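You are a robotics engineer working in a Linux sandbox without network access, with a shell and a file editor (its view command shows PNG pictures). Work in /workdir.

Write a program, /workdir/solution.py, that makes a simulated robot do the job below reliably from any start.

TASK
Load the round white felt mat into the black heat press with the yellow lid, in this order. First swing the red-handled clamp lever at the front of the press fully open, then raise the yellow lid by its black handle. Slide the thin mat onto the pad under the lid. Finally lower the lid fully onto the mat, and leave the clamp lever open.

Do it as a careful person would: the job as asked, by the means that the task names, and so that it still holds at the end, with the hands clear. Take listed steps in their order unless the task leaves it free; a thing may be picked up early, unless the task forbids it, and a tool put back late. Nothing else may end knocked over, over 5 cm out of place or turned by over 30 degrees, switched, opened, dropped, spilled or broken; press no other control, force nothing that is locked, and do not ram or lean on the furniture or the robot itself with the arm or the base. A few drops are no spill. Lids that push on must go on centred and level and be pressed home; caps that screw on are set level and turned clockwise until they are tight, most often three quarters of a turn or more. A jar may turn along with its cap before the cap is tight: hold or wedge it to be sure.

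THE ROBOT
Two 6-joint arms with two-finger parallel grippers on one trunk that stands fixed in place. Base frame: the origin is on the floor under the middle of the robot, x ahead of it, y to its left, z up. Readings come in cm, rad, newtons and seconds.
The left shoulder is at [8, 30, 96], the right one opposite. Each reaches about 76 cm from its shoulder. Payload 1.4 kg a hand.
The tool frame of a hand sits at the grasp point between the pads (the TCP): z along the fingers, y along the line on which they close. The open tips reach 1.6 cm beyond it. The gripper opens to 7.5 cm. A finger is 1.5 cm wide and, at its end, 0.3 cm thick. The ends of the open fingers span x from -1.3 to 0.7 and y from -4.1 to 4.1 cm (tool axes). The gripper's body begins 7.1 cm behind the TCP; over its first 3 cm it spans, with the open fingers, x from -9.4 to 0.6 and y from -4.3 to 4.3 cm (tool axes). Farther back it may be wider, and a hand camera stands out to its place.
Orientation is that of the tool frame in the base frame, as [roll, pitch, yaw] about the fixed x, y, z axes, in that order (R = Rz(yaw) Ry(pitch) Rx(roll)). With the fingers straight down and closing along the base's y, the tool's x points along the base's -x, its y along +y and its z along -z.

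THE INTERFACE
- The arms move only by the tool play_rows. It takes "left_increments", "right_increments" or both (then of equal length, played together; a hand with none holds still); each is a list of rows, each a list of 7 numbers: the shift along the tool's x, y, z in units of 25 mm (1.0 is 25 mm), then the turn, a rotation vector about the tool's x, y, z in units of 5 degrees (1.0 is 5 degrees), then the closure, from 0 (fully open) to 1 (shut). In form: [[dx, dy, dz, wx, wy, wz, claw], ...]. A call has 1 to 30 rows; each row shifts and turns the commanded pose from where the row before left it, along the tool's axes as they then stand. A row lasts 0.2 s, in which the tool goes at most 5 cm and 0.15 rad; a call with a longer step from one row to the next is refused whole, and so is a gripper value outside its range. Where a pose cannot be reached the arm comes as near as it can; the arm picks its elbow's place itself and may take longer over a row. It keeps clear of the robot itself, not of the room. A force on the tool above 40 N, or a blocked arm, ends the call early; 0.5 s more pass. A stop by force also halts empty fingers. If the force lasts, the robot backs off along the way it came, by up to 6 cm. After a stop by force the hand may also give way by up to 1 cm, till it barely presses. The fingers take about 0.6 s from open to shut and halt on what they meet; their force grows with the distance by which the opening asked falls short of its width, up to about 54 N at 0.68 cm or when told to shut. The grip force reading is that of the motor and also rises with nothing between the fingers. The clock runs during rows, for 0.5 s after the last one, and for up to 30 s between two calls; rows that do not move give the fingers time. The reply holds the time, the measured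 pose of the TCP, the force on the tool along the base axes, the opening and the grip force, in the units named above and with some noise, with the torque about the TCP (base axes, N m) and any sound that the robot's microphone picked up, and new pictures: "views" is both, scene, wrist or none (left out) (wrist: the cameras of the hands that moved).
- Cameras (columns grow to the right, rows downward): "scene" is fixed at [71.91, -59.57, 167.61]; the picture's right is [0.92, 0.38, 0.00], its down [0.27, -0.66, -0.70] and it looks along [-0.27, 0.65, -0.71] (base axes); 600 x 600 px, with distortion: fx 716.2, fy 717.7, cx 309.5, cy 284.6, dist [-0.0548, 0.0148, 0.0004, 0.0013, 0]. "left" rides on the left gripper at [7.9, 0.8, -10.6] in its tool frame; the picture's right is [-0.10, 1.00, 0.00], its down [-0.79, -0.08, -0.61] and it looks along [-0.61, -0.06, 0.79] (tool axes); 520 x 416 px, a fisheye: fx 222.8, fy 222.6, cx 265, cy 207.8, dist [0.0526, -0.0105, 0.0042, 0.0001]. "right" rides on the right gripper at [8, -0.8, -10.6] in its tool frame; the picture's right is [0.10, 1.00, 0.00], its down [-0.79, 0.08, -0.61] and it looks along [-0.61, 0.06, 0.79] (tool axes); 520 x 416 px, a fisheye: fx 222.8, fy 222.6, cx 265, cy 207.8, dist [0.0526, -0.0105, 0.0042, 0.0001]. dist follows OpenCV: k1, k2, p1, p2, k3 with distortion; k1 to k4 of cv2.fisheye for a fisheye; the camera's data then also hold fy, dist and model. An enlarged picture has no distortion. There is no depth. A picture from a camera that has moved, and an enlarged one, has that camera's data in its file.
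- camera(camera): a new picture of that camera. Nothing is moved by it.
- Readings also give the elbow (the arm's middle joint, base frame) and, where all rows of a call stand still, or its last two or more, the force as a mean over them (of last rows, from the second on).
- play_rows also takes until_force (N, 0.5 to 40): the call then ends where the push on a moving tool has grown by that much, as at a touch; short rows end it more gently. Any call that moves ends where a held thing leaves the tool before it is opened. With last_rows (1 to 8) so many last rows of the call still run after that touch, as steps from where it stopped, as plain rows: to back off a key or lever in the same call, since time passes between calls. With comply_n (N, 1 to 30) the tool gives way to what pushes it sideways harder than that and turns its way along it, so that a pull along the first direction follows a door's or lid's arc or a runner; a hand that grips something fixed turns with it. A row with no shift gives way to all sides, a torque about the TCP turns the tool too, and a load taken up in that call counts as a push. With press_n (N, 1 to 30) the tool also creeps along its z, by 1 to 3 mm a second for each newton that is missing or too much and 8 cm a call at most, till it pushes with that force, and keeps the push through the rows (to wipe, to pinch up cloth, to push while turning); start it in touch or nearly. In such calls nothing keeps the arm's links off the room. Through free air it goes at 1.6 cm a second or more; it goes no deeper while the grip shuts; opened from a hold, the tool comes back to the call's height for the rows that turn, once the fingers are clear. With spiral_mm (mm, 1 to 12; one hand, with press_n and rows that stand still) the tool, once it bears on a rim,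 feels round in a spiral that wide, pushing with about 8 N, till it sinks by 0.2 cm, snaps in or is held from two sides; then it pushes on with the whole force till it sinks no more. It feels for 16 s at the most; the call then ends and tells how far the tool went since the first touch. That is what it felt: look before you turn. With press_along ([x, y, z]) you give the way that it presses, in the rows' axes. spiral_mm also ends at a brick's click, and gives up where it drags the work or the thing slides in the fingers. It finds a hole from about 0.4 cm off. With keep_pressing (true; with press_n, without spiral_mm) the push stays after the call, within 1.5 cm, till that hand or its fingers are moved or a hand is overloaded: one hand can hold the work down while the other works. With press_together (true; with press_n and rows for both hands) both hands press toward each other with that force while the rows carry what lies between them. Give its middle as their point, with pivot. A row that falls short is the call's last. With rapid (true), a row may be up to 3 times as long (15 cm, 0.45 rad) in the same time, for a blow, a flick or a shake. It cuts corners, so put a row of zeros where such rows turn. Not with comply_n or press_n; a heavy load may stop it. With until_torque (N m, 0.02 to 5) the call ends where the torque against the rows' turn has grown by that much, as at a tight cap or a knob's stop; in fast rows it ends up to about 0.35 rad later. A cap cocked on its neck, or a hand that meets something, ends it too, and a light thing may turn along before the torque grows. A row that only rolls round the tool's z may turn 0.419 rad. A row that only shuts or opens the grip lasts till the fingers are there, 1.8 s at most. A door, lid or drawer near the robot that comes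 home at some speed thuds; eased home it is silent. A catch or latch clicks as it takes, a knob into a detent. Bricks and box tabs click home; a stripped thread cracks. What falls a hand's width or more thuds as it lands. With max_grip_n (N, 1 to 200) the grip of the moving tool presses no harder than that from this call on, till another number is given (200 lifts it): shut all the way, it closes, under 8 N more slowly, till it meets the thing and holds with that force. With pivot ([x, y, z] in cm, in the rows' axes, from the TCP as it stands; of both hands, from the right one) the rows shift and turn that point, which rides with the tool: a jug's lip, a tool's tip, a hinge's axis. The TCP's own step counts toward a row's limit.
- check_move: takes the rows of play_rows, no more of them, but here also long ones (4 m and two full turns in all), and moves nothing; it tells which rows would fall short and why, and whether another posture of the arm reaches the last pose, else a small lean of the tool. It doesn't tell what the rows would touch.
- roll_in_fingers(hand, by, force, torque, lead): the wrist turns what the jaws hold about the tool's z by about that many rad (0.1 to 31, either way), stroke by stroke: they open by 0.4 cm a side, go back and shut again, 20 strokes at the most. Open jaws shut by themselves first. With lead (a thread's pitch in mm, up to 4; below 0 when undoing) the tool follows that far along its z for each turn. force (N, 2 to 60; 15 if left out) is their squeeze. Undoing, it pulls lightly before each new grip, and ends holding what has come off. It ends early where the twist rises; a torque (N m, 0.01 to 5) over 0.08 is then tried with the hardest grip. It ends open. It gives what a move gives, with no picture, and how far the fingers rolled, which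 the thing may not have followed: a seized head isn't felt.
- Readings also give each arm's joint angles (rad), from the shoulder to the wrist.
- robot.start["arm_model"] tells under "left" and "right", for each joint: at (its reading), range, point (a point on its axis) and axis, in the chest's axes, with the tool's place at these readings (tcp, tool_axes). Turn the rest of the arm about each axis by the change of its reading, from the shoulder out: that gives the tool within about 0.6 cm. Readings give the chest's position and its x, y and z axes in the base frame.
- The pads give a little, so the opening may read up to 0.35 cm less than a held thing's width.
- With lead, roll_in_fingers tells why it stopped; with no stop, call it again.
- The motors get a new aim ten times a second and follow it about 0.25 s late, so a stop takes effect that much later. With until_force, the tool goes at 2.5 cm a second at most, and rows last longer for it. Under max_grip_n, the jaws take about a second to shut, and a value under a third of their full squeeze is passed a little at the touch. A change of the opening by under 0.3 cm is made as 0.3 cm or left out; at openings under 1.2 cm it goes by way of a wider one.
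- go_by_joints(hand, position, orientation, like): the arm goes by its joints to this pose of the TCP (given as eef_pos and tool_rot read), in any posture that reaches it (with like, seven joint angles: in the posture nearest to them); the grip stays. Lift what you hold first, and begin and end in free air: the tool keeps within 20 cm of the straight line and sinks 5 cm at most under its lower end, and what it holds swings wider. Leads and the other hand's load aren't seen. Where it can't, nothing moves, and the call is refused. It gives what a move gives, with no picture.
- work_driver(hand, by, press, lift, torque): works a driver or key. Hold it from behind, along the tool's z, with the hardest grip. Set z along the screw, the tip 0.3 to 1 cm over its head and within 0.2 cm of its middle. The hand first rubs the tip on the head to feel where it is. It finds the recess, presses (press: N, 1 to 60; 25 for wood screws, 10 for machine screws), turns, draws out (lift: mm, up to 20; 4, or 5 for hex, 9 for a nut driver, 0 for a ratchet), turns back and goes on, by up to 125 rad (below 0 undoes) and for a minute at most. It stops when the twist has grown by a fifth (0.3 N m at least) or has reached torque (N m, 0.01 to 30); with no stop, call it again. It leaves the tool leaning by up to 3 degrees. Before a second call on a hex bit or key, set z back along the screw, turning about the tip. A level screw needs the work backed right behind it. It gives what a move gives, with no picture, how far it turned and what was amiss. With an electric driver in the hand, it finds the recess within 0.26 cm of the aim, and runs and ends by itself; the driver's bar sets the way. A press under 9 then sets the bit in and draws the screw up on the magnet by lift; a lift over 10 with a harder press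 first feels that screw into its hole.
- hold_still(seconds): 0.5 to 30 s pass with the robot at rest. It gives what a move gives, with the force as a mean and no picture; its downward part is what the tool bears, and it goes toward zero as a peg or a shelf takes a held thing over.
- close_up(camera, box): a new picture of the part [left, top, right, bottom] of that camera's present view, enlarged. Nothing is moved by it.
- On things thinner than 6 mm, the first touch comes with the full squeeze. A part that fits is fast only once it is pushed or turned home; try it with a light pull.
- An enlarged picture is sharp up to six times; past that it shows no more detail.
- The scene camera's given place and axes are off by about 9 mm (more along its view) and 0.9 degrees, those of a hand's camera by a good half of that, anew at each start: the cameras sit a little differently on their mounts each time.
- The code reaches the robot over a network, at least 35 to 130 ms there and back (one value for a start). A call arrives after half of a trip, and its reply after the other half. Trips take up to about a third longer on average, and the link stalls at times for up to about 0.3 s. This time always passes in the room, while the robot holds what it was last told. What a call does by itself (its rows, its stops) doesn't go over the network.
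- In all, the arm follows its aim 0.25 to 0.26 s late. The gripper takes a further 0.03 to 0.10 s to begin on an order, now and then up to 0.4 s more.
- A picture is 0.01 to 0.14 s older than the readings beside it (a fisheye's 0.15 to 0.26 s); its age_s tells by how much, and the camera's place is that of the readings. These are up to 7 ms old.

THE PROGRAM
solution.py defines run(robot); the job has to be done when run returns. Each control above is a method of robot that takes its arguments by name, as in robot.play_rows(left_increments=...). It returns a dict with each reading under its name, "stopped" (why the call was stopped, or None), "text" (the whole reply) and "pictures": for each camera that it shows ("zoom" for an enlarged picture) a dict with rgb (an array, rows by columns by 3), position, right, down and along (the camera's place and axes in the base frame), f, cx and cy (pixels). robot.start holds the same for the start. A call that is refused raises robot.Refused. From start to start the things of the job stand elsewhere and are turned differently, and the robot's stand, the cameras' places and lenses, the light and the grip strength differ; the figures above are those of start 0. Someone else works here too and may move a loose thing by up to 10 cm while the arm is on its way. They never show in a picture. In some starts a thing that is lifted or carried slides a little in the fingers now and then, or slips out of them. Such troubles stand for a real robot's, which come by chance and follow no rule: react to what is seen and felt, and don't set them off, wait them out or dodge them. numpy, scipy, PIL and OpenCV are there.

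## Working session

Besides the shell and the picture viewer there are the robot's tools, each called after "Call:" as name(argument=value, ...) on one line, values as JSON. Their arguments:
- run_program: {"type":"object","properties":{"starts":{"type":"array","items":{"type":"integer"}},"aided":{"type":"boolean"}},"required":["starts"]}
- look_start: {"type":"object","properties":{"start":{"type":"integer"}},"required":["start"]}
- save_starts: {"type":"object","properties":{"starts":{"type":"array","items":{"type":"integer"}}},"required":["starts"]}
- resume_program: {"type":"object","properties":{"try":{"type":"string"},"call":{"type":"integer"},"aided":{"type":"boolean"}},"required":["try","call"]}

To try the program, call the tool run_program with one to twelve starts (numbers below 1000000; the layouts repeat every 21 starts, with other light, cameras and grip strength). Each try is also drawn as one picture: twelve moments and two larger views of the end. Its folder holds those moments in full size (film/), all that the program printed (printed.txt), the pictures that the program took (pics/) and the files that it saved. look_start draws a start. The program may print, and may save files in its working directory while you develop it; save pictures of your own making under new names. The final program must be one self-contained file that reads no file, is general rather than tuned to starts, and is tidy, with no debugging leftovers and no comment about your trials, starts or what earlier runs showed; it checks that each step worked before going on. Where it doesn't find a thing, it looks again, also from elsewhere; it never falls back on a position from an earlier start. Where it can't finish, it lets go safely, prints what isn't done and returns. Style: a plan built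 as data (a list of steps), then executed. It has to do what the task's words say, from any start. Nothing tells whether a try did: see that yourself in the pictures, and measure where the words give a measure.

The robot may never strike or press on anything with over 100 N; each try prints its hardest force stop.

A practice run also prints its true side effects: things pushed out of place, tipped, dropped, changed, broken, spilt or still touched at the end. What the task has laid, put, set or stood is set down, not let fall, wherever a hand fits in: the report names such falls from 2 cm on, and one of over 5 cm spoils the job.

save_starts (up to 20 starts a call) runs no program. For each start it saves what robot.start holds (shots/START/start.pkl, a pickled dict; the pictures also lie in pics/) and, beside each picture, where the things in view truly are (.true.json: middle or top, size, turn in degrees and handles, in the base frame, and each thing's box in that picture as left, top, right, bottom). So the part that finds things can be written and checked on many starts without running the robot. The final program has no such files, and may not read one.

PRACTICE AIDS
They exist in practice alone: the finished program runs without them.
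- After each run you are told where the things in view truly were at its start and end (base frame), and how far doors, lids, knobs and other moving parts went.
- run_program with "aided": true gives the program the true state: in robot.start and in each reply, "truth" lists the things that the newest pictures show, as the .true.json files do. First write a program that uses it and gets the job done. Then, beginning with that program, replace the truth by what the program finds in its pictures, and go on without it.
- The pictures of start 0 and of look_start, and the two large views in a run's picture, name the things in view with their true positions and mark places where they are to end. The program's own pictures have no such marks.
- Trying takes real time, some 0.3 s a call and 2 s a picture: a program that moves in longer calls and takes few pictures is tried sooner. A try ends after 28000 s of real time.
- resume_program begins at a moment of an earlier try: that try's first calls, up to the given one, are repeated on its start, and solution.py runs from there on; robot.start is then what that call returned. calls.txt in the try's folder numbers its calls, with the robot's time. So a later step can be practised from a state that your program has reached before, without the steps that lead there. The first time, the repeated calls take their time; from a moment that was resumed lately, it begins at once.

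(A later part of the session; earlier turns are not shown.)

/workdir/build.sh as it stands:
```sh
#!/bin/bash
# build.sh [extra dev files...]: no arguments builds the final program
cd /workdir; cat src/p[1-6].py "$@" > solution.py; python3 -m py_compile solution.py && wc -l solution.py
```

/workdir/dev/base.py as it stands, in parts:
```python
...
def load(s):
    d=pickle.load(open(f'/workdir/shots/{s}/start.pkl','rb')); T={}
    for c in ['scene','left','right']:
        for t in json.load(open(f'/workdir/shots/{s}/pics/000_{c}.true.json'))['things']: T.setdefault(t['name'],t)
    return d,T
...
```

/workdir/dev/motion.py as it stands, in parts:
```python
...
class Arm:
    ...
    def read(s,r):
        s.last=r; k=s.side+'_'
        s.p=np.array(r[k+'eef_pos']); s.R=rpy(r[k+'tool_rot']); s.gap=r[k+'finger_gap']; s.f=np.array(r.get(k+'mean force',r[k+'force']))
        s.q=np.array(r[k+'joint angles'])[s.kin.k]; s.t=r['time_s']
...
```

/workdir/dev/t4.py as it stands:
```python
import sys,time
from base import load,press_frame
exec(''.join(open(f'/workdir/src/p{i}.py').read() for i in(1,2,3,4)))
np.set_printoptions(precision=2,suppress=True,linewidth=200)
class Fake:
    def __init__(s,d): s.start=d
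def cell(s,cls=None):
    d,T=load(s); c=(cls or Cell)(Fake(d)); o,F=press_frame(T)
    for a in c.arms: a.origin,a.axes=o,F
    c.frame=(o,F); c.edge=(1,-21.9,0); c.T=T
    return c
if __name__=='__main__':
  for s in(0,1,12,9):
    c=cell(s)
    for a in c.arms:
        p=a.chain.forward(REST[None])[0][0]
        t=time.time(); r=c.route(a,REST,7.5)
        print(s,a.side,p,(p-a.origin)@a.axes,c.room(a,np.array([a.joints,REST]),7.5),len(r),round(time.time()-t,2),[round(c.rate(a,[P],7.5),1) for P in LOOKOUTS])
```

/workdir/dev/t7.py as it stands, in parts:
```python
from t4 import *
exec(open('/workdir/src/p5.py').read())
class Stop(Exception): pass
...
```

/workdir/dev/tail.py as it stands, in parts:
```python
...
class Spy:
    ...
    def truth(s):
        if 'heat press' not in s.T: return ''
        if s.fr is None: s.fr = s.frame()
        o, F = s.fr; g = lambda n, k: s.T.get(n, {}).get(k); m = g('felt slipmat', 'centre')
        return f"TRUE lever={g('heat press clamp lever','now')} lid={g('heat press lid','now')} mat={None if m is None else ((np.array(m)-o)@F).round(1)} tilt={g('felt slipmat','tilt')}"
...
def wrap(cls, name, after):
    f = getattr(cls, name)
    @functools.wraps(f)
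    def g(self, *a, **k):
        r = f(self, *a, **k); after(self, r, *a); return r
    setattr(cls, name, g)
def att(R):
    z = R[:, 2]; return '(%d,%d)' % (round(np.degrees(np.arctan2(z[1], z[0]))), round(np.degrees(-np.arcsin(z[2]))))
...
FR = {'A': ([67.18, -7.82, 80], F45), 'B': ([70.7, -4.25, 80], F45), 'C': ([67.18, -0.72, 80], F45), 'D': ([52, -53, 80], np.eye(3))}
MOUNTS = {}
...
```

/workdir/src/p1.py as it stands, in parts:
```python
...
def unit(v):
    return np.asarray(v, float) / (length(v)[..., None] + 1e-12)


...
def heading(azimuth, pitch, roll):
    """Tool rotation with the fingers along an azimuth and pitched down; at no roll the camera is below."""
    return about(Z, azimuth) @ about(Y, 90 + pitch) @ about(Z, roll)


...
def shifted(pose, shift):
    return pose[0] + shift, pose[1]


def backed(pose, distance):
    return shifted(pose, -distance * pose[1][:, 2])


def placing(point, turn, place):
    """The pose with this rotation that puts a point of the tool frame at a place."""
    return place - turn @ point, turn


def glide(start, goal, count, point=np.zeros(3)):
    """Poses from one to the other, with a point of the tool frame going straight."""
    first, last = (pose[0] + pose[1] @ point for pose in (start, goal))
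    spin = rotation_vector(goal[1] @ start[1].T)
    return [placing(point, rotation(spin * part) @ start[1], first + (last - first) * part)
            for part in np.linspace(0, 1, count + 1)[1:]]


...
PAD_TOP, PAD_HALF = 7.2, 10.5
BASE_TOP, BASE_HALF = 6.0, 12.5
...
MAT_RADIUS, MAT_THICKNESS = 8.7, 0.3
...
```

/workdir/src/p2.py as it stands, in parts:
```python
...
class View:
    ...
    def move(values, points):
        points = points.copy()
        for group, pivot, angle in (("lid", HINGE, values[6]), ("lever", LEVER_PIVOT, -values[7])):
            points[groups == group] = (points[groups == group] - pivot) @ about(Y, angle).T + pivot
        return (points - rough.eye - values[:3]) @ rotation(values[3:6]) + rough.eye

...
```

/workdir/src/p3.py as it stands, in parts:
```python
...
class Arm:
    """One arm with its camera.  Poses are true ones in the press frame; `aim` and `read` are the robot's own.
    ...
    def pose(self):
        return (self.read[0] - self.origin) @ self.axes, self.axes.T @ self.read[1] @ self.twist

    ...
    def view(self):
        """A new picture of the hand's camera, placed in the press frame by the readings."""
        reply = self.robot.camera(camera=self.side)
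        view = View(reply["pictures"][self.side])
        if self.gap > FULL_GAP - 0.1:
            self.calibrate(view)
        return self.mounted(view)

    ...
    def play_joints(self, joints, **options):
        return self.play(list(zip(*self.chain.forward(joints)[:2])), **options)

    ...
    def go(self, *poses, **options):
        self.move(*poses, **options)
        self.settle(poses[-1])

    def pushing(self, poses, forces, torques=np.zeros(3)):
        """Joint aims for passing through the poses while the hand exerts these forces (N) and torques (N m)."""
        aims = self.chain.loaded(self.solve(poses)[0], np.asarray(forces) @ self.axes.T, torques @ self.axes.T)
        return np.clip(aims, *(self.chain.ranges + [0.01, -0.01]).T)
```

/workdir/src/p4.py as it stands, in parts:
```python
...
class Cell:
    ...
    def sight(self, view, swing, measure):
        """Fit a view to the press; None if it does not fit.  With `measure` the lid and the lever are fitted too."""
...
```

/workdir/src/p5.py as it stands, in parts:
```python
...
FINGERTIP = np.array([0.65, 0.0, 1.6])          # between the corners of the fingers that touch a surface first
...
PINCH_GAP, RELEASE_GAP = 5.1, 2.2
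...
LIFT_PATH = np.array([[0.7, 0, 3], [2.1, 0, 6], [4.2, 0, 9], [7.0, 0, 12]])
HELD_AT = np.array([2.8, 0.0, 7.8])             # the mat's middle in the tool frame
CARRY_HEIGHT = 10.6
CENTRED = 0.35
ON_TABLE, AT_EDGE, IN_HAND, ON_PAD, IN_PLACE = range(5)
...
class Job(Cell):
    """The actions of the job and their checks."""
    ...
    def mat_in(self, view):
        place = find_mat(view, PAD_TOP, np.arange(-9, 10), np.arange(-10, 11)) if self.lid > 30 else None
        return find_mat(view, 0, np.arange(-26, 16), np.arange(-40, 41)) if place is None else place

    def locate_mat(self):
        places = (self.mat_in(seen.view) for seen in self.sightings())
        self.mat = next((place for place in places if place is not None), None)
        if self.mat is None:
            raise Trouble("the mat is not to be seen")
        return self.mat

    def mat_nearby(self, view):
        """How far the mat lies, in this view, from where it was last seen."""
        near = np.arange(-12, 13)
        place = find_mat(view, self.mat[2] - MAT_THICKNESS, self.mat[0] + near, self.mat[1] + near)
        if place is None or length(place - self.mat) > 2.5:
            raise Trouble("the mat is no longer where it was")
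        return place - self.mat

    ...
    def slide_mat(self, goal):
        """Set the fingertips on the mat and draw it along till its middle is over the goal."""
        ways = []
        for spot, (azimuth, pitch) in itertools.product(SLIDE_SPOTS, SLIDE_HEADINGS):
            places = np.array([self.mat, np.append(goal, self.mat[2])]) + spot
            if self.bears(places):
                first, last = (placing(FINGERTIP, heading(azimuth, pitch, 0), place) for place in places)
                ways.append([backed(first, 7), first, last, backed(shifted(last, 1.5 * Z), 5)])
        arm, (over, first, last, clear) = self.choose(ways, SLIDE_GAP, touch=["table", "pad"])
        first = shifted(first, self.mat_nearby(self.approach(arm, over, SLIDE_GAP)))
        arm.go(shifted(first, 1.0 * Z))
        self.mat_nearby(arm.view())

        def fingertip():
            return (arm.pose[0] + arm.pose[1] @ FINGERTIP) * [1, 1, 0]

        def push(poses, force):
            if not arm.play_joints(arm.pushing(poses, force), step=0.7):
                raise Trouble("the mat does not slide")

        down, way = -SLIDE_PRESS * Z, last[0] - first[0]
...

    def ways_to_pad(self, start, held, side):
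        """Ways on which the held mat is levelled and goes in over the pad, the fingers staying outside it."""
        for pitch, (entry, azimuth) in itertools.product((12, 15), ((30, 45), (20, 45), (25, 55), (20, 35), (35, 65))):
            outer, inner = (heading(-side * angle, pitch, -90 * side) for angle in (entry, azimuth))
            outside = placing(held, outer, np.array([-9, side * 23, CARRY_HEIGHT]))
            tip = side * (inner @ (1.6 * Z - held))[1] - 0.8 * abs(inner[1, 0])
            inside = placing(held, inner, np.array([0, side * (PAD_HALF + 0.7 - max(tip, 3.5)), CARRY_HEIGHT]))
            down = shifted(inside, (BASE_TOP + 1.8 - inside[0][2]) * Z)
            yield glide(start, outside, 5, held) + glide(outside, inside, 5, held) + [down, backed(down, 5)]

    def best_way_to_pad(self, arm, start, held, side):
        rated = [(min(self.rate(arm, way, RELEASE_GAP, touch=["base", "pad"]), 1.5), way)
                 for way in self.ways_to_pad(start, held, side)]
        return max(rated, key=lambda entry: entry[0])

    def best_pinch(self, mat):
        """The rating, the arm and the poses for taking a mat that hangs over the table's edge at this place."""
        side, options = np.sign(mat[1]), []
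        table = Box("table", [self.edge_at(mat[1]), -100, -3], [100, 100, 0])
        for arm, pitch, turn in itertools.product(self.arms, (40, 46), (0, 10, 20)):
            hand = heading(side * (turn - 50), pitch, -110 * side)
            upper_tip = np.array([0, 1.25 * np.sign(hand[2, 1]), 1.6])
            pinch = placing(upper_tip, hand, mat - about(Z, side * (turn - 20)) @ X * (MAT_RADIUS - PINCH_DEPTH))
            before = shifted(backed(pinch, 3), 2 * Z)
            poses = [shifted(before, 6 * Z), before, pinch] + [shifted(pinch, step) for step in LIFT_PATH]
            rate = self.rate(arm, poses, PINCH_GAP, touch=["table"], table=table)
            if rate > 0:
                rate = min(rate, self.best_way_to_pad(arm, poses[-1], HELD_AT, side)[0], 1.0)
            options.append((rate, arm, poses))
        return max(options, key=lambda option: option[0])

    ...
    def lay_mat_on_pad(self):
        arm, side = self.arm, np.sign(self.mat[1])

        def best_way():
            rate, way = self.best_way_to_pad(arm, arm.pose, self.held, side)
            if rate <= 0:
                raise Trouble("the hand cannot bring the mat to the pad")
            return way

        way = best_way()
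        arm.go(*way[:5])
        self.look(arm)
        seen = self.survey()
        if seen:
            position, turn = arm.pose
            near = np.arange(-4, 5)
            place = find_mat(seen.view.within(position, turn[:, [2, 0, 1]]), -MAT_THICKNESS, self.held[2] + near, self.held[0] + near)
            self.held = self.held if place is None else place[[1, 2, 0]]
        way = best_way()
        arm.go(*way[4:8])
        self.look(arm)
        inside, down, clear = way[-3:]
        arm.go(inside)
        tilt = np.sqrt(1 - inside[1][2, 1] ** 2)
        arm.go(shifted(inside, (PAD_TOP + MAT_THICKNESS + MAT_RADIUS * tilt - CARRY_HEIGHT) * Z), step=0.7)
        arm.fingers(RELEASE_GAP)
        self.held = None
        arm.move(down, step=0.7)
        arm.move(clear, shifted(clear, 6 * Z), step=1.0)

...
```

```bash
cd /workdir; sed -n 125,160p runs/025_start9/calls.txt | cut -c1-150; python3 - <<'EOF'
p='src/p5.py'; s=open(p).read()
s=s.replace('HELD_AT = np.array([2.8, 0.0, 7.8])             # the mat\'s middle in the tool frame\nCARRY_HEIGHT = 10.6\n',
 'HELD_AT = np.array([-2.0, 0.0, 8.0])            # the mat\'s middle in the tool frame\nCARRY_ROOM = 1.6                                # between the carried mat\'s lowest point and the pad\nLAY_OFFSET = 7.3                                # at most, from the pad\'s middle to where the mat is let go\n')
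a=s.index('    def ways_to_pad'); b=s.index('    def best_pinch')
s=s[:a]+'''    def ways_to_pad(self, start, held, side):
        """Ways on which the held mat goes in over the pad from the side, the fingers staying just outside it."""
        for azimuth, pitch, turn in itertools.product((65, 58, 50), (12, 15, 18), (35, 20)):
            outer, inner = (heading(-side * angle, pitch, -90 * side) for angle in (azimuth - turn, azimuth))
            height = PAD_TOP + CARRY_ROOM + MAT_RADIUS * np.sin(np.radians(pitch))
            offset = min(PAD_HALF + 0.6 - side * (inner @ (FINGERTIP - held))[1], LAY_OFFSET)
            outside = placing(held, outer, np.array([-9, side * 23, height]))
            inside = placing(held, inner, np.array([-1, side * offset, height]))
            down = shifted(inside, (BASE_TOP + 1.8 - inside[0][2]) * Z)
            yield offset, glide(start, outside, 5, held) + glide(outside, inside, 5, held) + [down, backed(down, 5)]

    def best_way_to_pad(self, arm, start, held, side):
        rated = [(self.rate(arm, way, RELEASE_GAP, touch=["base", "pad"]), offset, way)
                 for offset, way in self.ways_to_pad(start, held, side)]
        rate, _, way = max(rated, key=lambda entry: min(entry[0], 1.0) - 0.2 * entry[1])
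        return rate, way

'''+s[b:]
s=s.replace('''        arm.go(inside)
        tilt = np.sqrt(1 - inside[1][2, 1] ** 2)
        arm.go(shifted(inside, (PAD_TOP + MAT_THICKNESS + MAT_RADIUS * tilt - CARRY_HEIGHT) * Z), step=0.7)
''','''        arm.go(inside)
        arm.go(shifted(inside, (MAT_THICKNESS - CARRY_ROOM) * Z), step=0.7)
''')
s=s.replace('''        arm.go(shifted(first, 1.0 * Z))
        self.mat_nearby(arm.view())
''','''        arm.go(shifted(first, 1.0 * Z))
''')
open(p,'w').write(s)
import pickle; print(pickle.load(open('runs/025_start9/mounts.pkl','rb')))
EOF
cd dev; sed -n 1,40p t7.py
```

```text
125 174.9 s play_rows
126 175.7 s play_rows
127 175.7 s camera
128 175.9 s camera
129 180.9 s play_rows
130 180.9 s camera
131 181.1 s camera
132 186.0 s play_rows
133 186.1 s camera
134 186.2 s camera
135 190.0 s play_rows
136 190.0 s camera
137 193.7 s play_rows
138 193.8 s camera
139 194.7 s play_rows
140 195.5 s play_rows
141 196.2 s play_rows
142 197.0 s play_rows
143 197.0 s camera
144 197.9 s play_rows
145 197.9 s camera
146 199.5 s play_rows
147 200.3 s play_rows
148 200.3 s camera
149 201.1 s play_rows
150 202.3 s play_rows
151 202.3 s camera
152 202.5 s camera
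153 207.8 s play_rows
154 207.9 s camera
155 208.0 s camera
156 213.2 s play_rows
157 213.2 s camera
158 216.1 s play_rows
159 216.1 s camera
160 217.0 s play_rows
{'right': [[7.974187188061388, -1.2101044101629403, -11.191062413487542], [[0.09836968975274175, -0.7872309274394356, -0.6087617522650351], [0.9951484700994132, 0.07886856743677736, 0.058815572166454166], [0.00171072988696707, -0.6115939960082319, 0.7911699295662955]]], 'left': [[8.107676673394735, 0.5891713846857211, -11.133487540609963], [[-0.0971009831455984, -0.7875303548876652, -0.6085781290866998], [0.9952741951242416, -0.07632803902480133, -0.06002755182765016], [0.0008219440072969298, -0.6115308418952695, 0.7912201677276129]]]}
from t4 import *
exec(open('/workdir/src/p5.py').read())
class Stop(Exception): pass
def name(g): 
    z=g[1][:,2]; return (round(np.degrees(np.arctan2(z[1],z[0]))),round(np.degrees(-np.arcsin(z[2]))))
for s in(0,1,12,9):
    c=cell(s,Job); c.lever=0; print('start',s)
    def approach(arm,pose,gap):
        q=arm.solve([pose])[0][0]; t=time.time(); arm.joints=REST.copy(); r=c.route(arm,q,gap)
        print('   ',arm.side,pose[0],name(pose),q,'route',len(r),round(time.time()-t,2)); raise Stop
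    c.approach=approach
    def attempt(f,*a):
        t=time.time()
        try: f(*a)
        except Stop: pass
        except Trouble as e: print('    TROUBLE',e)
    attempt(c.open_lever); c.lever=65
    for goal in(57,0):
        while abs(c.lid-goal)>6:
            t=time.time(); arm,g,an=c.plan_stroke(goal); print('  stroke',arm.side,name(g),an[0].round(),an[-1].round(),round(time.time()-t,1)); attempt(c.stroke,goal); c.lid=an[-1]-(2 if goal else 0)
    for l in(52,60,62,64):
        c.lid=l
        try: arm,g,an=c.plan_stroke(0); print('  close from',l,arm.side,name(g),an[-1].round())
        except Trouble as e: print('  close from',l,e)
    c.lid=55
    for m in([-3,23,.3],[-13,27,.3],[3,24,.3]):
        c.mat=np.array(m); attempt(c.slide_mat,[-17.7,26])
    c.mat=np.array([-17.7,26,.3]); attempt(c.take_mat)
    for m in([0,5,7.5],[2,0,7.5],[-1,-1,7.5]):
        c.mat=np.array(m); attempt(c.slide_mat,[0,0])
```

```bash
cd /workdir; python3 - <<'EOF'
p='src/p5.py'; s=open(p).read()
s=s.replace('''        arm.go(shifted(first, 1.0 * Z))
''','''        arm.go(shifted(first, 1.0 * Z))
        self.mat_nearby(arm.view())
''')
open(p,'w').write(s)
import pickle
open('dev/x.py','w').write(f'''
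FIRST,LAST=6,7; FRAME=FR['D']; MOUNTS={pickle.load(open('runs/025_start9/mounts.pkl','rb'))}
'''+'''
_pj=Arm.play_joints
def pj(arm,joints,**k):
    r=_pj(arm,joints,**k)
    if k.get('step')==0.7:
        j=JOB[0]; F=np.array(arm.robot.last[arm.side+'_force'])@arm.axes; v=arm.view(); s=j.sight(v,3,False); f=lambda v: (lambda m: None if m is None else m[:2])(j.mat_in(v))
        print('    push tip',arm.pose[0]+arm.pose[1]@FINGERTIP,att(arm.pose[1]),'F',F,'raw',f(v),'fitted',s and (f(s.view),round(s.fit,2),s.view.eye-v.eye),arm.robot.truth()[24:])
    return r
Arm.play_joints=pj
JOB=[]; _res=resume
def resume(j):
    JOB.append(j); _res(j)
wrap(Cell,'choose',lambda j,r,*a: print('  chose',r[0].side,[(p[0]+p[1]@FINGERTIP).round(1) for p in r[1][1:3]],att(r[1][1][1])))
''')
EOF
./build.sh dev/tail.py dev/x.py
```

```text
1305 solution.py
```

Call:
resume_program(try="025_start9", call=136, aided=true)

```text
start 9: the program crashed; ended at 213 s after 24 calls; force stops 0; side effects: none; picture: runs/026_start9/film.png
truly, at the start (base frame, cm): heat press clamp lever middle [37.6, -53.0, 95.8], turned to -0.0 degrees (shut 0.0, open 65.0); heat press lid middle [51.9, -53.0, 89.9], turned to -0.0 degrees (shut 0.0, open 65.0); felt slipmat middle [49.1, -27.2, 80.1], turned 89.0 degrees; heat press pad top [52.0, -53.0, 87.2], turned -90.0 degrees; heat press switch middle [36.8, -62.5, 83.1], turned to -18.0 degrees (shut -18.0, open 18.0); heat press temperature knob middle [37.0, -57.5, 83.7], turned to -0.0 degrees (shut -135.0, open 135.0); sprung clamp tongue middle [39.5, -53.0, 90.0], slid to 0.22 (shut 0.0, open 0.5); sponge middle [32.0, 54.8, 92.6]; side plate middle [54.0, 57.8, 92.0], turned 90.0 degrees; heat press middle [55.0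, -53.0, 88.0], turned -90.0 degrees; board wiper middle [48.0, -10.0, 81.5], turned 90.0 degrees; top tea unit drawer middle [54.9, 67.5, 78.7], slid to 0.0 (shut 0.0, open 47.5); side plate middle [75.0, 57.8, 92.0], turned 90.0 degrees; slice of bread middle [75.1, 57.8, 92.3]
truly, at the end (base frame, cm): heat press clamp lever middle [30.5, -53.0, 89.3], turned to 65.0 degrees (shut 0.0, open 65.0); heat press lid middle [56.2, -53.0, 102.3], turned to 54.9 degrees (shut 0.0, open 65.0); felt slipmat middle [53.0, -50.3, 87.3], turned 88.0 degrees; heat press pad top [52.0, -53.0, 87.2], turned -90.0 degrees; heat press temperature knob middle [37.0, -57.5, 83.7], turned to 0.0 degrees (shut -135.0, open 135.0); heat press middle [55.0, -53.0, 88.0], turned -90.0 degrees; heat press switch middle [36.8, -62.5, 83.1], turned to -18.0 degrees (shut -18.0, open 18.0); sprung clamp tongue middle [49.3, -53.0, 112.7], slid to -0.0 (shut 0.0, open 0.5); sponge middle [32.0, 54.8, 92.6]; desk fan speed dial middle [63.5, -23.0, 84.7], turned to 0.0 degrees (shut 0.0, open 120.0); desk fan vanes middle [66.3, -23.0, 106.5], turned to 0.0 degrees (shut 0.0, open 180.0); desk fan middle [70.5, -23.0, 99.9], turned -90.0 degrees; side plate middle [54.0, 57.8, 92.0], turned 90.0 degrees; board wiper middle [48.0, -10.0, 81.5], turned 90.0 degrees
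truly, parts that move: heat press clamp lever turns from 0 (shut) to 65 (open) degrees: -0 at the start, -0 to 65 on the way, 65 at the end; heat press lid turns from 0 (shut) to 65 (open) degrees: -0 at the start, -0 to 55.4 on the way, 54.9 at the end; heat press switch turns from -18 (shut) to 18 (open) degrees: -18 at the start, -18 to -18 on the way, -18 at the end; heat press temperature knob turns from -135 (shut) to 135 (open) degrees: -0 at the start, -0 to -0 on the way, 0 at the end; sprung clamp tongue slides from 0 (shut) to 5 (open) mm: 2.2 at the start, -0 to 2.2 on the way, -0 at the end; top tea unit drawer slides from 0 (shut) to 475 (open) mm: 0 at the start, 0 to 0 on the way, 0 at the end; desk fan vanes turns from 0 (shut) to 180 (open) degrees: 0 at the start, 0 to 0 on the way, 0 at the end; desk fan speed dial turns from 0 (shut) to 120 (open) degrees: 0 at the start, 0 to 0 on the way, 0 at the end
  look c4 r [-17.9  32.8  24.3](-36,59) fit 0.67 0.47 0.75 lid 55.2 lever 64.9 org [ 52.5 -52.9  80.3] tw [-1.1  0.4  4.6]
  survey c5 fit 0.74 0.78 0.66 lid 54.3 lever 65.0 [  1.71 -21.7    0.  ]
  look c6 r [-17.9  32.9  24.4](-36,58) fit 0.69 0.47 0.88 lid 55.2 lever 65.0 org [ 52.4 -53.1  80.2] tw [-1.3  0.3  5. ]
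  mat [0.15 8.34 7.5 ] TRUE lever=65.0 lid=55.1 mat=[0.5 7.9 7.3] tilt=0
slide the mat to the middle of the pad
  chose right [array([-5.3,  8.3,  7.5]), array([-5.5,  0. ,  7.5])] (-40,45)
  look c8 r [-9.1 11.5 15. ](-39,44) fit 0.65 0.23 0.40 lid 55.0 lever 64.9 org [ 52.  -53.   79.9] tw [-2.   0.2  5.2]
  near [0.47 7.85 7.5 ] TRUE lever=65.0 lid=55.1 mat=[0.5 7.9 7.3] tilt=0
  near [0.6 7.8 7.5] TRUE lever=65.0 lid=55.1 mat=[0.5 7.9 7.3] tilt=0
    push tip [-5.41  7.97  7.41] (-40,46) F [ 0.6 -0.1  7.3] raw [0.39 7.88] fitted (None, np.float64(0.56), array([-0.33, -0.11,  0.37]))  mat=[0.6 7.9 7.3] tilt=0
    push tip [-5.43  1.07  7.39] (-37,46) F [-6.6  8.5  6. ] raw [0.7  3.19] fitted (array([1.06, 3.56]), np.float64(0.62), array([ 0.12,  0.33, -0.05]))  mat=[1.2 3.5 7.4] tilt=0
    push tip [-5.74  0.02  7.47] (-37,45) F [-3.   5.6  4.5] raw [0.71 2.45] fitted (array([0.95, 2.85]), np.float64(0.57), array([ 0.2 ,  0.29, -0.07]))  mat=[1.  2.7 7.4] tilt=0
    push tip [-5.98  0.03  8.46] (-40,45) F [-0.1  0.1 -2.7] raw [1.18 2.42] fitted (array([0.87, 2.72]), np.float64(0.7), array([ 0.09,  0.15, -0.34]))  mat=[1.  2.7 7.3] tilt=0
  -> c24 t=213.4 Fmax=12 lid=55.1 held=None
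Traceback (most recent call last):
  File "solution.py", line 1273, in run
    print(execute(job, PLAN[FIRST:LAST]))
          ~~~~~~~^^^^^^^^^^^^^^^^^^^^^^^
  File "solution.py", line 1185, in execute
    step = plan[index]
           ~~~~^^^^^^^
IndexError: list index out of range
```

```bash
cd /workdir; python3 - <<'EOF'
import pickle
open('dev/x.py','w').write(f'''
FRAME=FR['D']; MOUNTS={pickle.load(open('runs/025_start9/mounts.pkl','rb'))}
'''+'''
def run(robot):
    robot = Spy(robot); robot.start = dict(robot.start, pictures={c: robot.camera(camera=c)['pictures'][c] for c in ('left', 'right', 'scene')})
    job = Job(robot); resume(job); arm=job.arm; o,F=job.frame
    def true():
        robot.camera(camera='right'); t=robot.T['felt slipmat']; return (np.array(t['centre'])-o)@F, t['yaw']
    tip=lambda: (arm.pose[0]+arm.pose[1]@FINGERTIP)
    job.locate_mat(); job.slide_mat([0,-2])
    for az,pitch,gap,press,side in ((-20,45,3,6,2.5),(-20,45,3,12,8),(-20,45,3,3,2.5),(-20,45,0,6,4),(-20,36,3,6,4),(-20,52,3,6,4),(-20,45,6,6,4)):
        m,_=true(); m[2]=7.5; R=heading(az,pitch,0); first=placing(FINGERTIP,R,m+[-5.5,0,0]); print(az,pitch,gap,press,side,'rate',job.rate(arm,[first,shifted(first,[0,-2.5,0])],gap,touch=['pad']))
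        arm.go(backed(first,4),gap=gap); arm.go(shifted(first,Z)); down=-press*Z
        arm.play_joints(arm.pushing([first],down),step=.7); cur=first
        for way in ([0,-2.5,0],[-2.5,0,0],[0,2.5,0],[2.5,0,0]):
            way=np.array(way,float); t0,(m0,y0)=tip(),true(); nxt=shifted(cur,way)
            arm.play_joints(arm.pushing(glide(cur,nxt,3),down+side*unit(way)),step=.7); cur=nxt; Fo=np.array(robot.last['right_force'])@F
            m1,y1=true(); print('   finger',(tip()-t0).round(1),'mat',(m1-m0)[:2].round(1),'yaw',y1-y0,'F',Fo)
        here=placing(FINGERTIP,R,tip()); arm.play_joints(arm.pushing([here,here,shifted(here,1.5*Z)],np.outer([1,0,0],down)),step=.7); arm.move(backed(shifted(here,1.5*Z),3))
''')
EOF
./build.sh dev/tail.py dev/x.py
```

```text
1309 solution.py
```

Call:
resume_program(try="025_start9", call=136, aided=true)

```text
start 9: the program crashed; ended at 334 s after 146 calls; force stops 1, the hardest at 40 N; side effects: none; picture: runs/027_start9/film.png
truly, at the start (base frame, cm): heat press clamp lever middle [37.6, -53.0, 95.8], turned to -0.0 degrees (shut 0.0, open 65.0); heat press lid middle [51.9, -53.0, 89.9], turned to -0.0 degrees (shut 0.0, open 65.0); felt slipmat middle [49.1, -27.2, 80.1], turned 89.0 degrees; heat press pad top [52.0, -53.0, 87.2], turned -90.0 degrees; heat press switch middle [36.8, -62.5, 83.1], turned to -18.0 degrees (shut -18.0, open 18.0); heat press temperature knob middle [37.0, -57.5, 83.7], turned to -0.0 degrees (shut -135.0, open 135.0); sprung clamp tongue middle [39.5, -53.0, 90.0], slid to 0.22 (shut 0.0, open 0.5); sponge middle [32.0, 54.8, 92.6]; side plate middle [54.0, 57.8, 92.0], turned 90.0 degrees; heat press middle [55.0, -53.0, 88.0], turned -90.0 degrees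; board wiper middle [48.0, -10.0, 81.5], turned 90.0 degrees; top tea unit drawer middle [54.9, 67.5, 78.7], slid to 0.0 (shut 0.0, open 47.5); side plate middle [75.0, 57.8, 92.0], turned 90.0 degrees; slice of bread middle [75.1, 57.8, 92.3]
truly, at the end (base frame, cm): heat press clamp lever middle [30.5, -53.0, 89.3], turned to 65.0 degrees (shut 0.0, open 65.0); heat press lid middle [57.3, -53.0, 103.3], turned to 60.8 degrees (shut 0.0, open 65.0); felt slipmat middle [57.1, -54.8, 87.3], turned 91.0 degrees; heat press pad top [52.0, -53.0, 87.2], turned -90.0 degrees; heat press middle [55.0, -53.0, 88.0], turned -90.0 degrees; heat press temperature knob middle [37.1, -57.5, 83.7], turned to 0.0 degrees (shut -135.0, open 135.0); heat press switch middle [36.8, -62.5, 83.1], turned to -18.0 degrees (shut -18.0, open 18.0); sprung clamp tongue middle [51.5, -53.0, 114.3], slid to -0.0 (shut 0.0, open 0.5); sponge middle [32.0, 54.8, 92.6]; desk fan speed dial middle [63.5, -23.0, 84.7], turned to 0.0 degrees (shut 0.0, open 120.0); heat press plug middle [82.0, -65.0, 82.1], turned 90.0 degrees; desk fan middle [70.5, -23.0, 99.9], turned -90.0 degrees; heat press cord middle [82.7, -68.9, 81.2]; desk fan vanes middle [66.3, -23.0, 106.5], turned to 0.0 degrees (shut 0.0, open 180.0); side plate middle [54.0, 57.8, 92.0], turned 90.0 degrees
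truly, parts that move: heat press clamp lever turns from 0 (shut) to 65 (open) degrees: -0 at the start, -0 to 65 on the way, 65 at the end; heat press lid turns from 0 (shut) to 65 (open) degrees: -0 at the start, -0 to 60.8 on the way, 60.8 at the end; heat press switch turns from -18 (shut) to 18 (open) degrees: -18 at the start, -18 to -18 on the way, -18 at the end; heat press temperature knob turns from -135 (shut) to 135 (open) degrees: -0 at the start, -0 to -0 on the way, 0 at the end; sprung clamp tongue slides from 0 (shut) to 5 (open) mm: 2.2 at the start, -0 to 2.2 on the way, -0 at the end; top tea unit drawer slides from 0 (shut) to 475 (open) mm: 0 at the start, 0 to 0 on the way, 0 at the end; desk fan vanes turns from 0 (shut) to 180 (open) degrees: 0 at the start, 0 to 0 on the way, 0 at the end; desk fan speed dial turns from 0 (shut) to 120 (open) degrees: 0 at the start, 0 to 0 on the way, 0 at the end
-0.8 -0. ] mat [ 0.2 -0.5] yaw 1.0 F [-5.5  8.4  6.5]
   finger [-2.2 -1.8 -0. ] mat [0. 0.] yaw 0.0 F [ 2.8 -0.8  5.2]
   finger [0.3 2.8 0. ] mat [0. 0.] yaw 0.0 F [ 2.7 -3.5  5.8]
   finger [2.4 0.1 0.1] mat [0.1 0. ] yaw 0.0 F [-4.   1.6  2.5]
-20 45 3 12 8 rate 0.35774799699885956
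   finger [-0.1 -0.8  0.1] mat [ 0.2 -0.3] yaw 0.0 F [-7.6 12.7 14.9]
   finger [-2.6 -2.6 -0.2] mat [ 0.  -0.2] yaw 0.0 F [ 2.  -0.9 13.8]
   finger [1.1 3.8 0. ] mat [0.1 0.1] yaw 0.0 F [-1.2 -5.2 11.1]
   finger [3.7 0.2 0.3] mat [0. 0.] yaw 0.0 F [-2.6  1.3  4.6]
-20 45 3 3 2.5 rate 0.23116759265312697
   finger [-0.  -2.6  0. ] mat [ 0.2 -0.7] yaw 1.0 F [-4.4  3.3  1.4]
   finger [-2.4 -0.3 -0. ] mat [0. 0.] yaw 0.0 F [ 4.1 -2.   2.3]
   finger [ 0.6  3.1 -0.1] mat [0. 0.] yaw 0.0 F [ 2.4 -2.4  2.1]
   finger [ 2.3 -0.   0.1] mat [0.1 0. ] yaw 0.0 F [-5.1  1.3  0.6]
-20 45 0 6 4 rate 0.05825572965834641
   finger [ 0.2 -1.7  0. ] mat [ 0.3 -1.1] yaw 0.0 F [-4.5  7.   4.2]
   finger [-2.8 -1.3 -0.2] mat [0. 0.] yaw 0.0 F [2.5 0.5 4.9]
   finger [ 1.2  4.4 -0. ] mat [1. 0.] yaw -1.0 F [ 3.4 -3.4  4.6]
   finger [ 2.1 -0.7  0.1] mat [ 2.1 -0.4] yaw -1.0 F [-5.3  2.1  1.7]
-20 36 3 6 4 rate -1.5445225752987417
   finger [-0.4 -1.  -0.6] mat [0. 0.] yaw 0.0 F [-0.7  9.8 14.3]
   finger [-0.2  0.3  1.3] mat [0. 0.] yaw 0.0 F [ 9.4  4.8 13.4]
   finger [0.4 1.5 0.7] mat [0. 0.] yaw 0.0 F [ 5.9 -3.6 11.2]
   finger [-0.1 -0.6 -1.5] mat [0. 0.] yaw 0.0 F [-7.1  2.  12.2]
-20 52 3 6 4 rate -3.0210141488488613
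   !! STOP call 142 stopped in row 1 (right hand): the arm was blocked; the commanded pose is now the measured one
   !! STOP call 146 stopped in row 1 (right hand): the force on the tool passed its limit at 40 N (the readings are from after the stop); the commanded pose is now the measured one
Traceback (most recent call last):
  File "solution.py", line 1303, in run
    arm.go(backed(first,4),gap=gap); arm.go(shifted(first,Z)); down=-press*Z
                                     ~~~~~~^^^^^^^^^^^^^^^^^^
  File "solution.py", line 641, in go
    self.settle(poses[-1])
    ~~~~~~~~~~~^^^^^^^^^^^
  File "solution.py", line 636, in settle
    raise Trouble(f"the {self.side} hand did not get to its place")
<run_path>.Trouble: the right hand did not get to its place
```

```bash
cd /workdir; head -20 runs/027_start9/printed.txt; ls runs/027_start9/film runs/027_start9/pics | tr '\n' ' '
```

```text
  look c4 r [-17.9  32.8  24.3](-36,59) fit 0.67 0.48 0.75 lid 55.2 lever 64.9 org [ 52.5 -53.   80.3] tw [-1.2  0.4  4.6]
  survey c5 fit 0.74 0.78 0.66 lid 54.3 lever 65.0 [  1.71 -21.7    0.  ]
  look c6 r [-17.9  32.9  24.4](-36,58) fit 0.69 0.47 0.88 lid 55.2 lever 65.0 org [ 52.4 -53.1  80.2] tw [-1.3  0.3  5. ]
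  mat [0.19 8.35 7.5 ] TRUE lever=65.0 lid=55.1 mat=[0.5 7.9 7.3] tilt=0
  look c8 r [-9.1 11.7 14.8](-39,44) fit 0.64 0.25 0.40 lid 55.0 lever 64.9 org [ 52.  -53.1  79.9] tw [-2.   0.2  5.2]
  near [0.45 7.87 7.5 ] TRUE lever=65.0 lid=55.1 mat=[0.5 7.9 7.3] tilt=0
  near [0.43 8.09 7.5 ] TRUE lever=65.0 lid=55.1 mat=[0.5 7.9 7.3] tilt=0
-20 45 3 6 2.5 rate 0.6829277794553985
   finger [ 0.1 -0.8 -0. ] mat [ 0.2 -0.5] yaw 1.0 F [-5.5  8.4  6.5]
   finger [-2.2 -1.8 -0. ] mat [0. 0.] yaw 0.0 F [ 2.8 -0.8  5.2]
   finger [0.3 2.8 0. ] mat [0. 0.] yaw 0.0 F [ 2.7 -3.5  5.8]
   finger [2.4 0.1 0.1] mat [0.1 0. ] yaw 0.0 F [-4.   1.6  2.5]
-20 45 3 12 8 rate 0.35774799699885956
   finger [-0.1 -0.8  0.1] mat [ 0.2 -0.3] yaw 0.0 F [-7.6 12.7 14.9]
   finger [-2.6 -2.6 -0.2] mat [ 0.  -0.2] yaw 0.0 F [ 2.  -0.9 13.8]
   finger [1.1 3.8 0. ] mat [0.1 0.1] yaw 0.0 F [-1.2 -5.2 11.1]
   finger [3.7 0.2 0.3] mat [0. 0.] yaw 0.0 F [-2.6  1.3  4.6]
-20 45 3 3 2.5 rate 0.23116759265312697
   finger [-0.  -2.6  0. ] mat [ 0.2 -0.7] yaw 1.0 F [-4.4  3.3  1.4]
   finger [-2.4 -0.3 -0. ] mat [0. 0.] yaw 0.0 F [ 4.1 -2.   2.3]
runs/027_start9/film: 00_190s.png 01_190s.png 02_191s.png 03_214s.png 04_227s.png 05_239s.png 06_254s.png 07_268s.png 08_283s.png 09_316s.png 10_333s.png 11_334s.png  runs/027_start9/pics: 163_right.json 163_right.png 164_left.json 164_left.png 165_right.json 165_right.png 166_scene.json 166_scene.png 167_right.json 167_right.png 168_scene.json 168_scene.png 169_right.json 169_right.png 171_right.json 171_right.png 179_right.json 179_right.png 189_right.json 189_right.png 197_right.json 197_right.png 199_right.json 199_right.png 200_right.json 200_right.png 203_right.json 203_right.png 204_right.json 204_right.png 206_right.json 206_right.png 207_right.json 207_right.png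 209_right.json 209_right.png 212_right.json 212_right.png 223_right.json 223_right.png 225_right.json 225_right.png 226_right.json 226_right.png 228_right.json 228_right.png 229_right.json 229_right.png 232_right.json 232_right.png 233_right.json 233_right.png 235_right.json 235_right.png 238_right.json 238_right.png 247_right.json 247_right.png 249_right.json 249_right.png 250_right.json 250_right.png 252_right.json 252_right.png 253_right.json 253_right.png 255_right.json 255_right.png 256_right.json 256_right.png 258_right.json 258_right.png 261_right.json 261_right.png 271_right.json 271_right.png 273_right.json 273_right.png 274_right.json 274_right.png 276_right.json 276_right.png 277_right.json 277_right.png 279_right.json 279_right.png 280_right.json 280_right.png 283_right.json 283_right.png 286_right.json 286_right.png 297_right.json 297_right.png 300_right.json 300_right.png 301_right.json 301_right.png 303_right.json 303_right.png 304_right.json 304_right.png 306_right.json 306_right.png 307_right.json 307_right.png 309_right.json 309_right.png 312_right.json 312_right.png 
```

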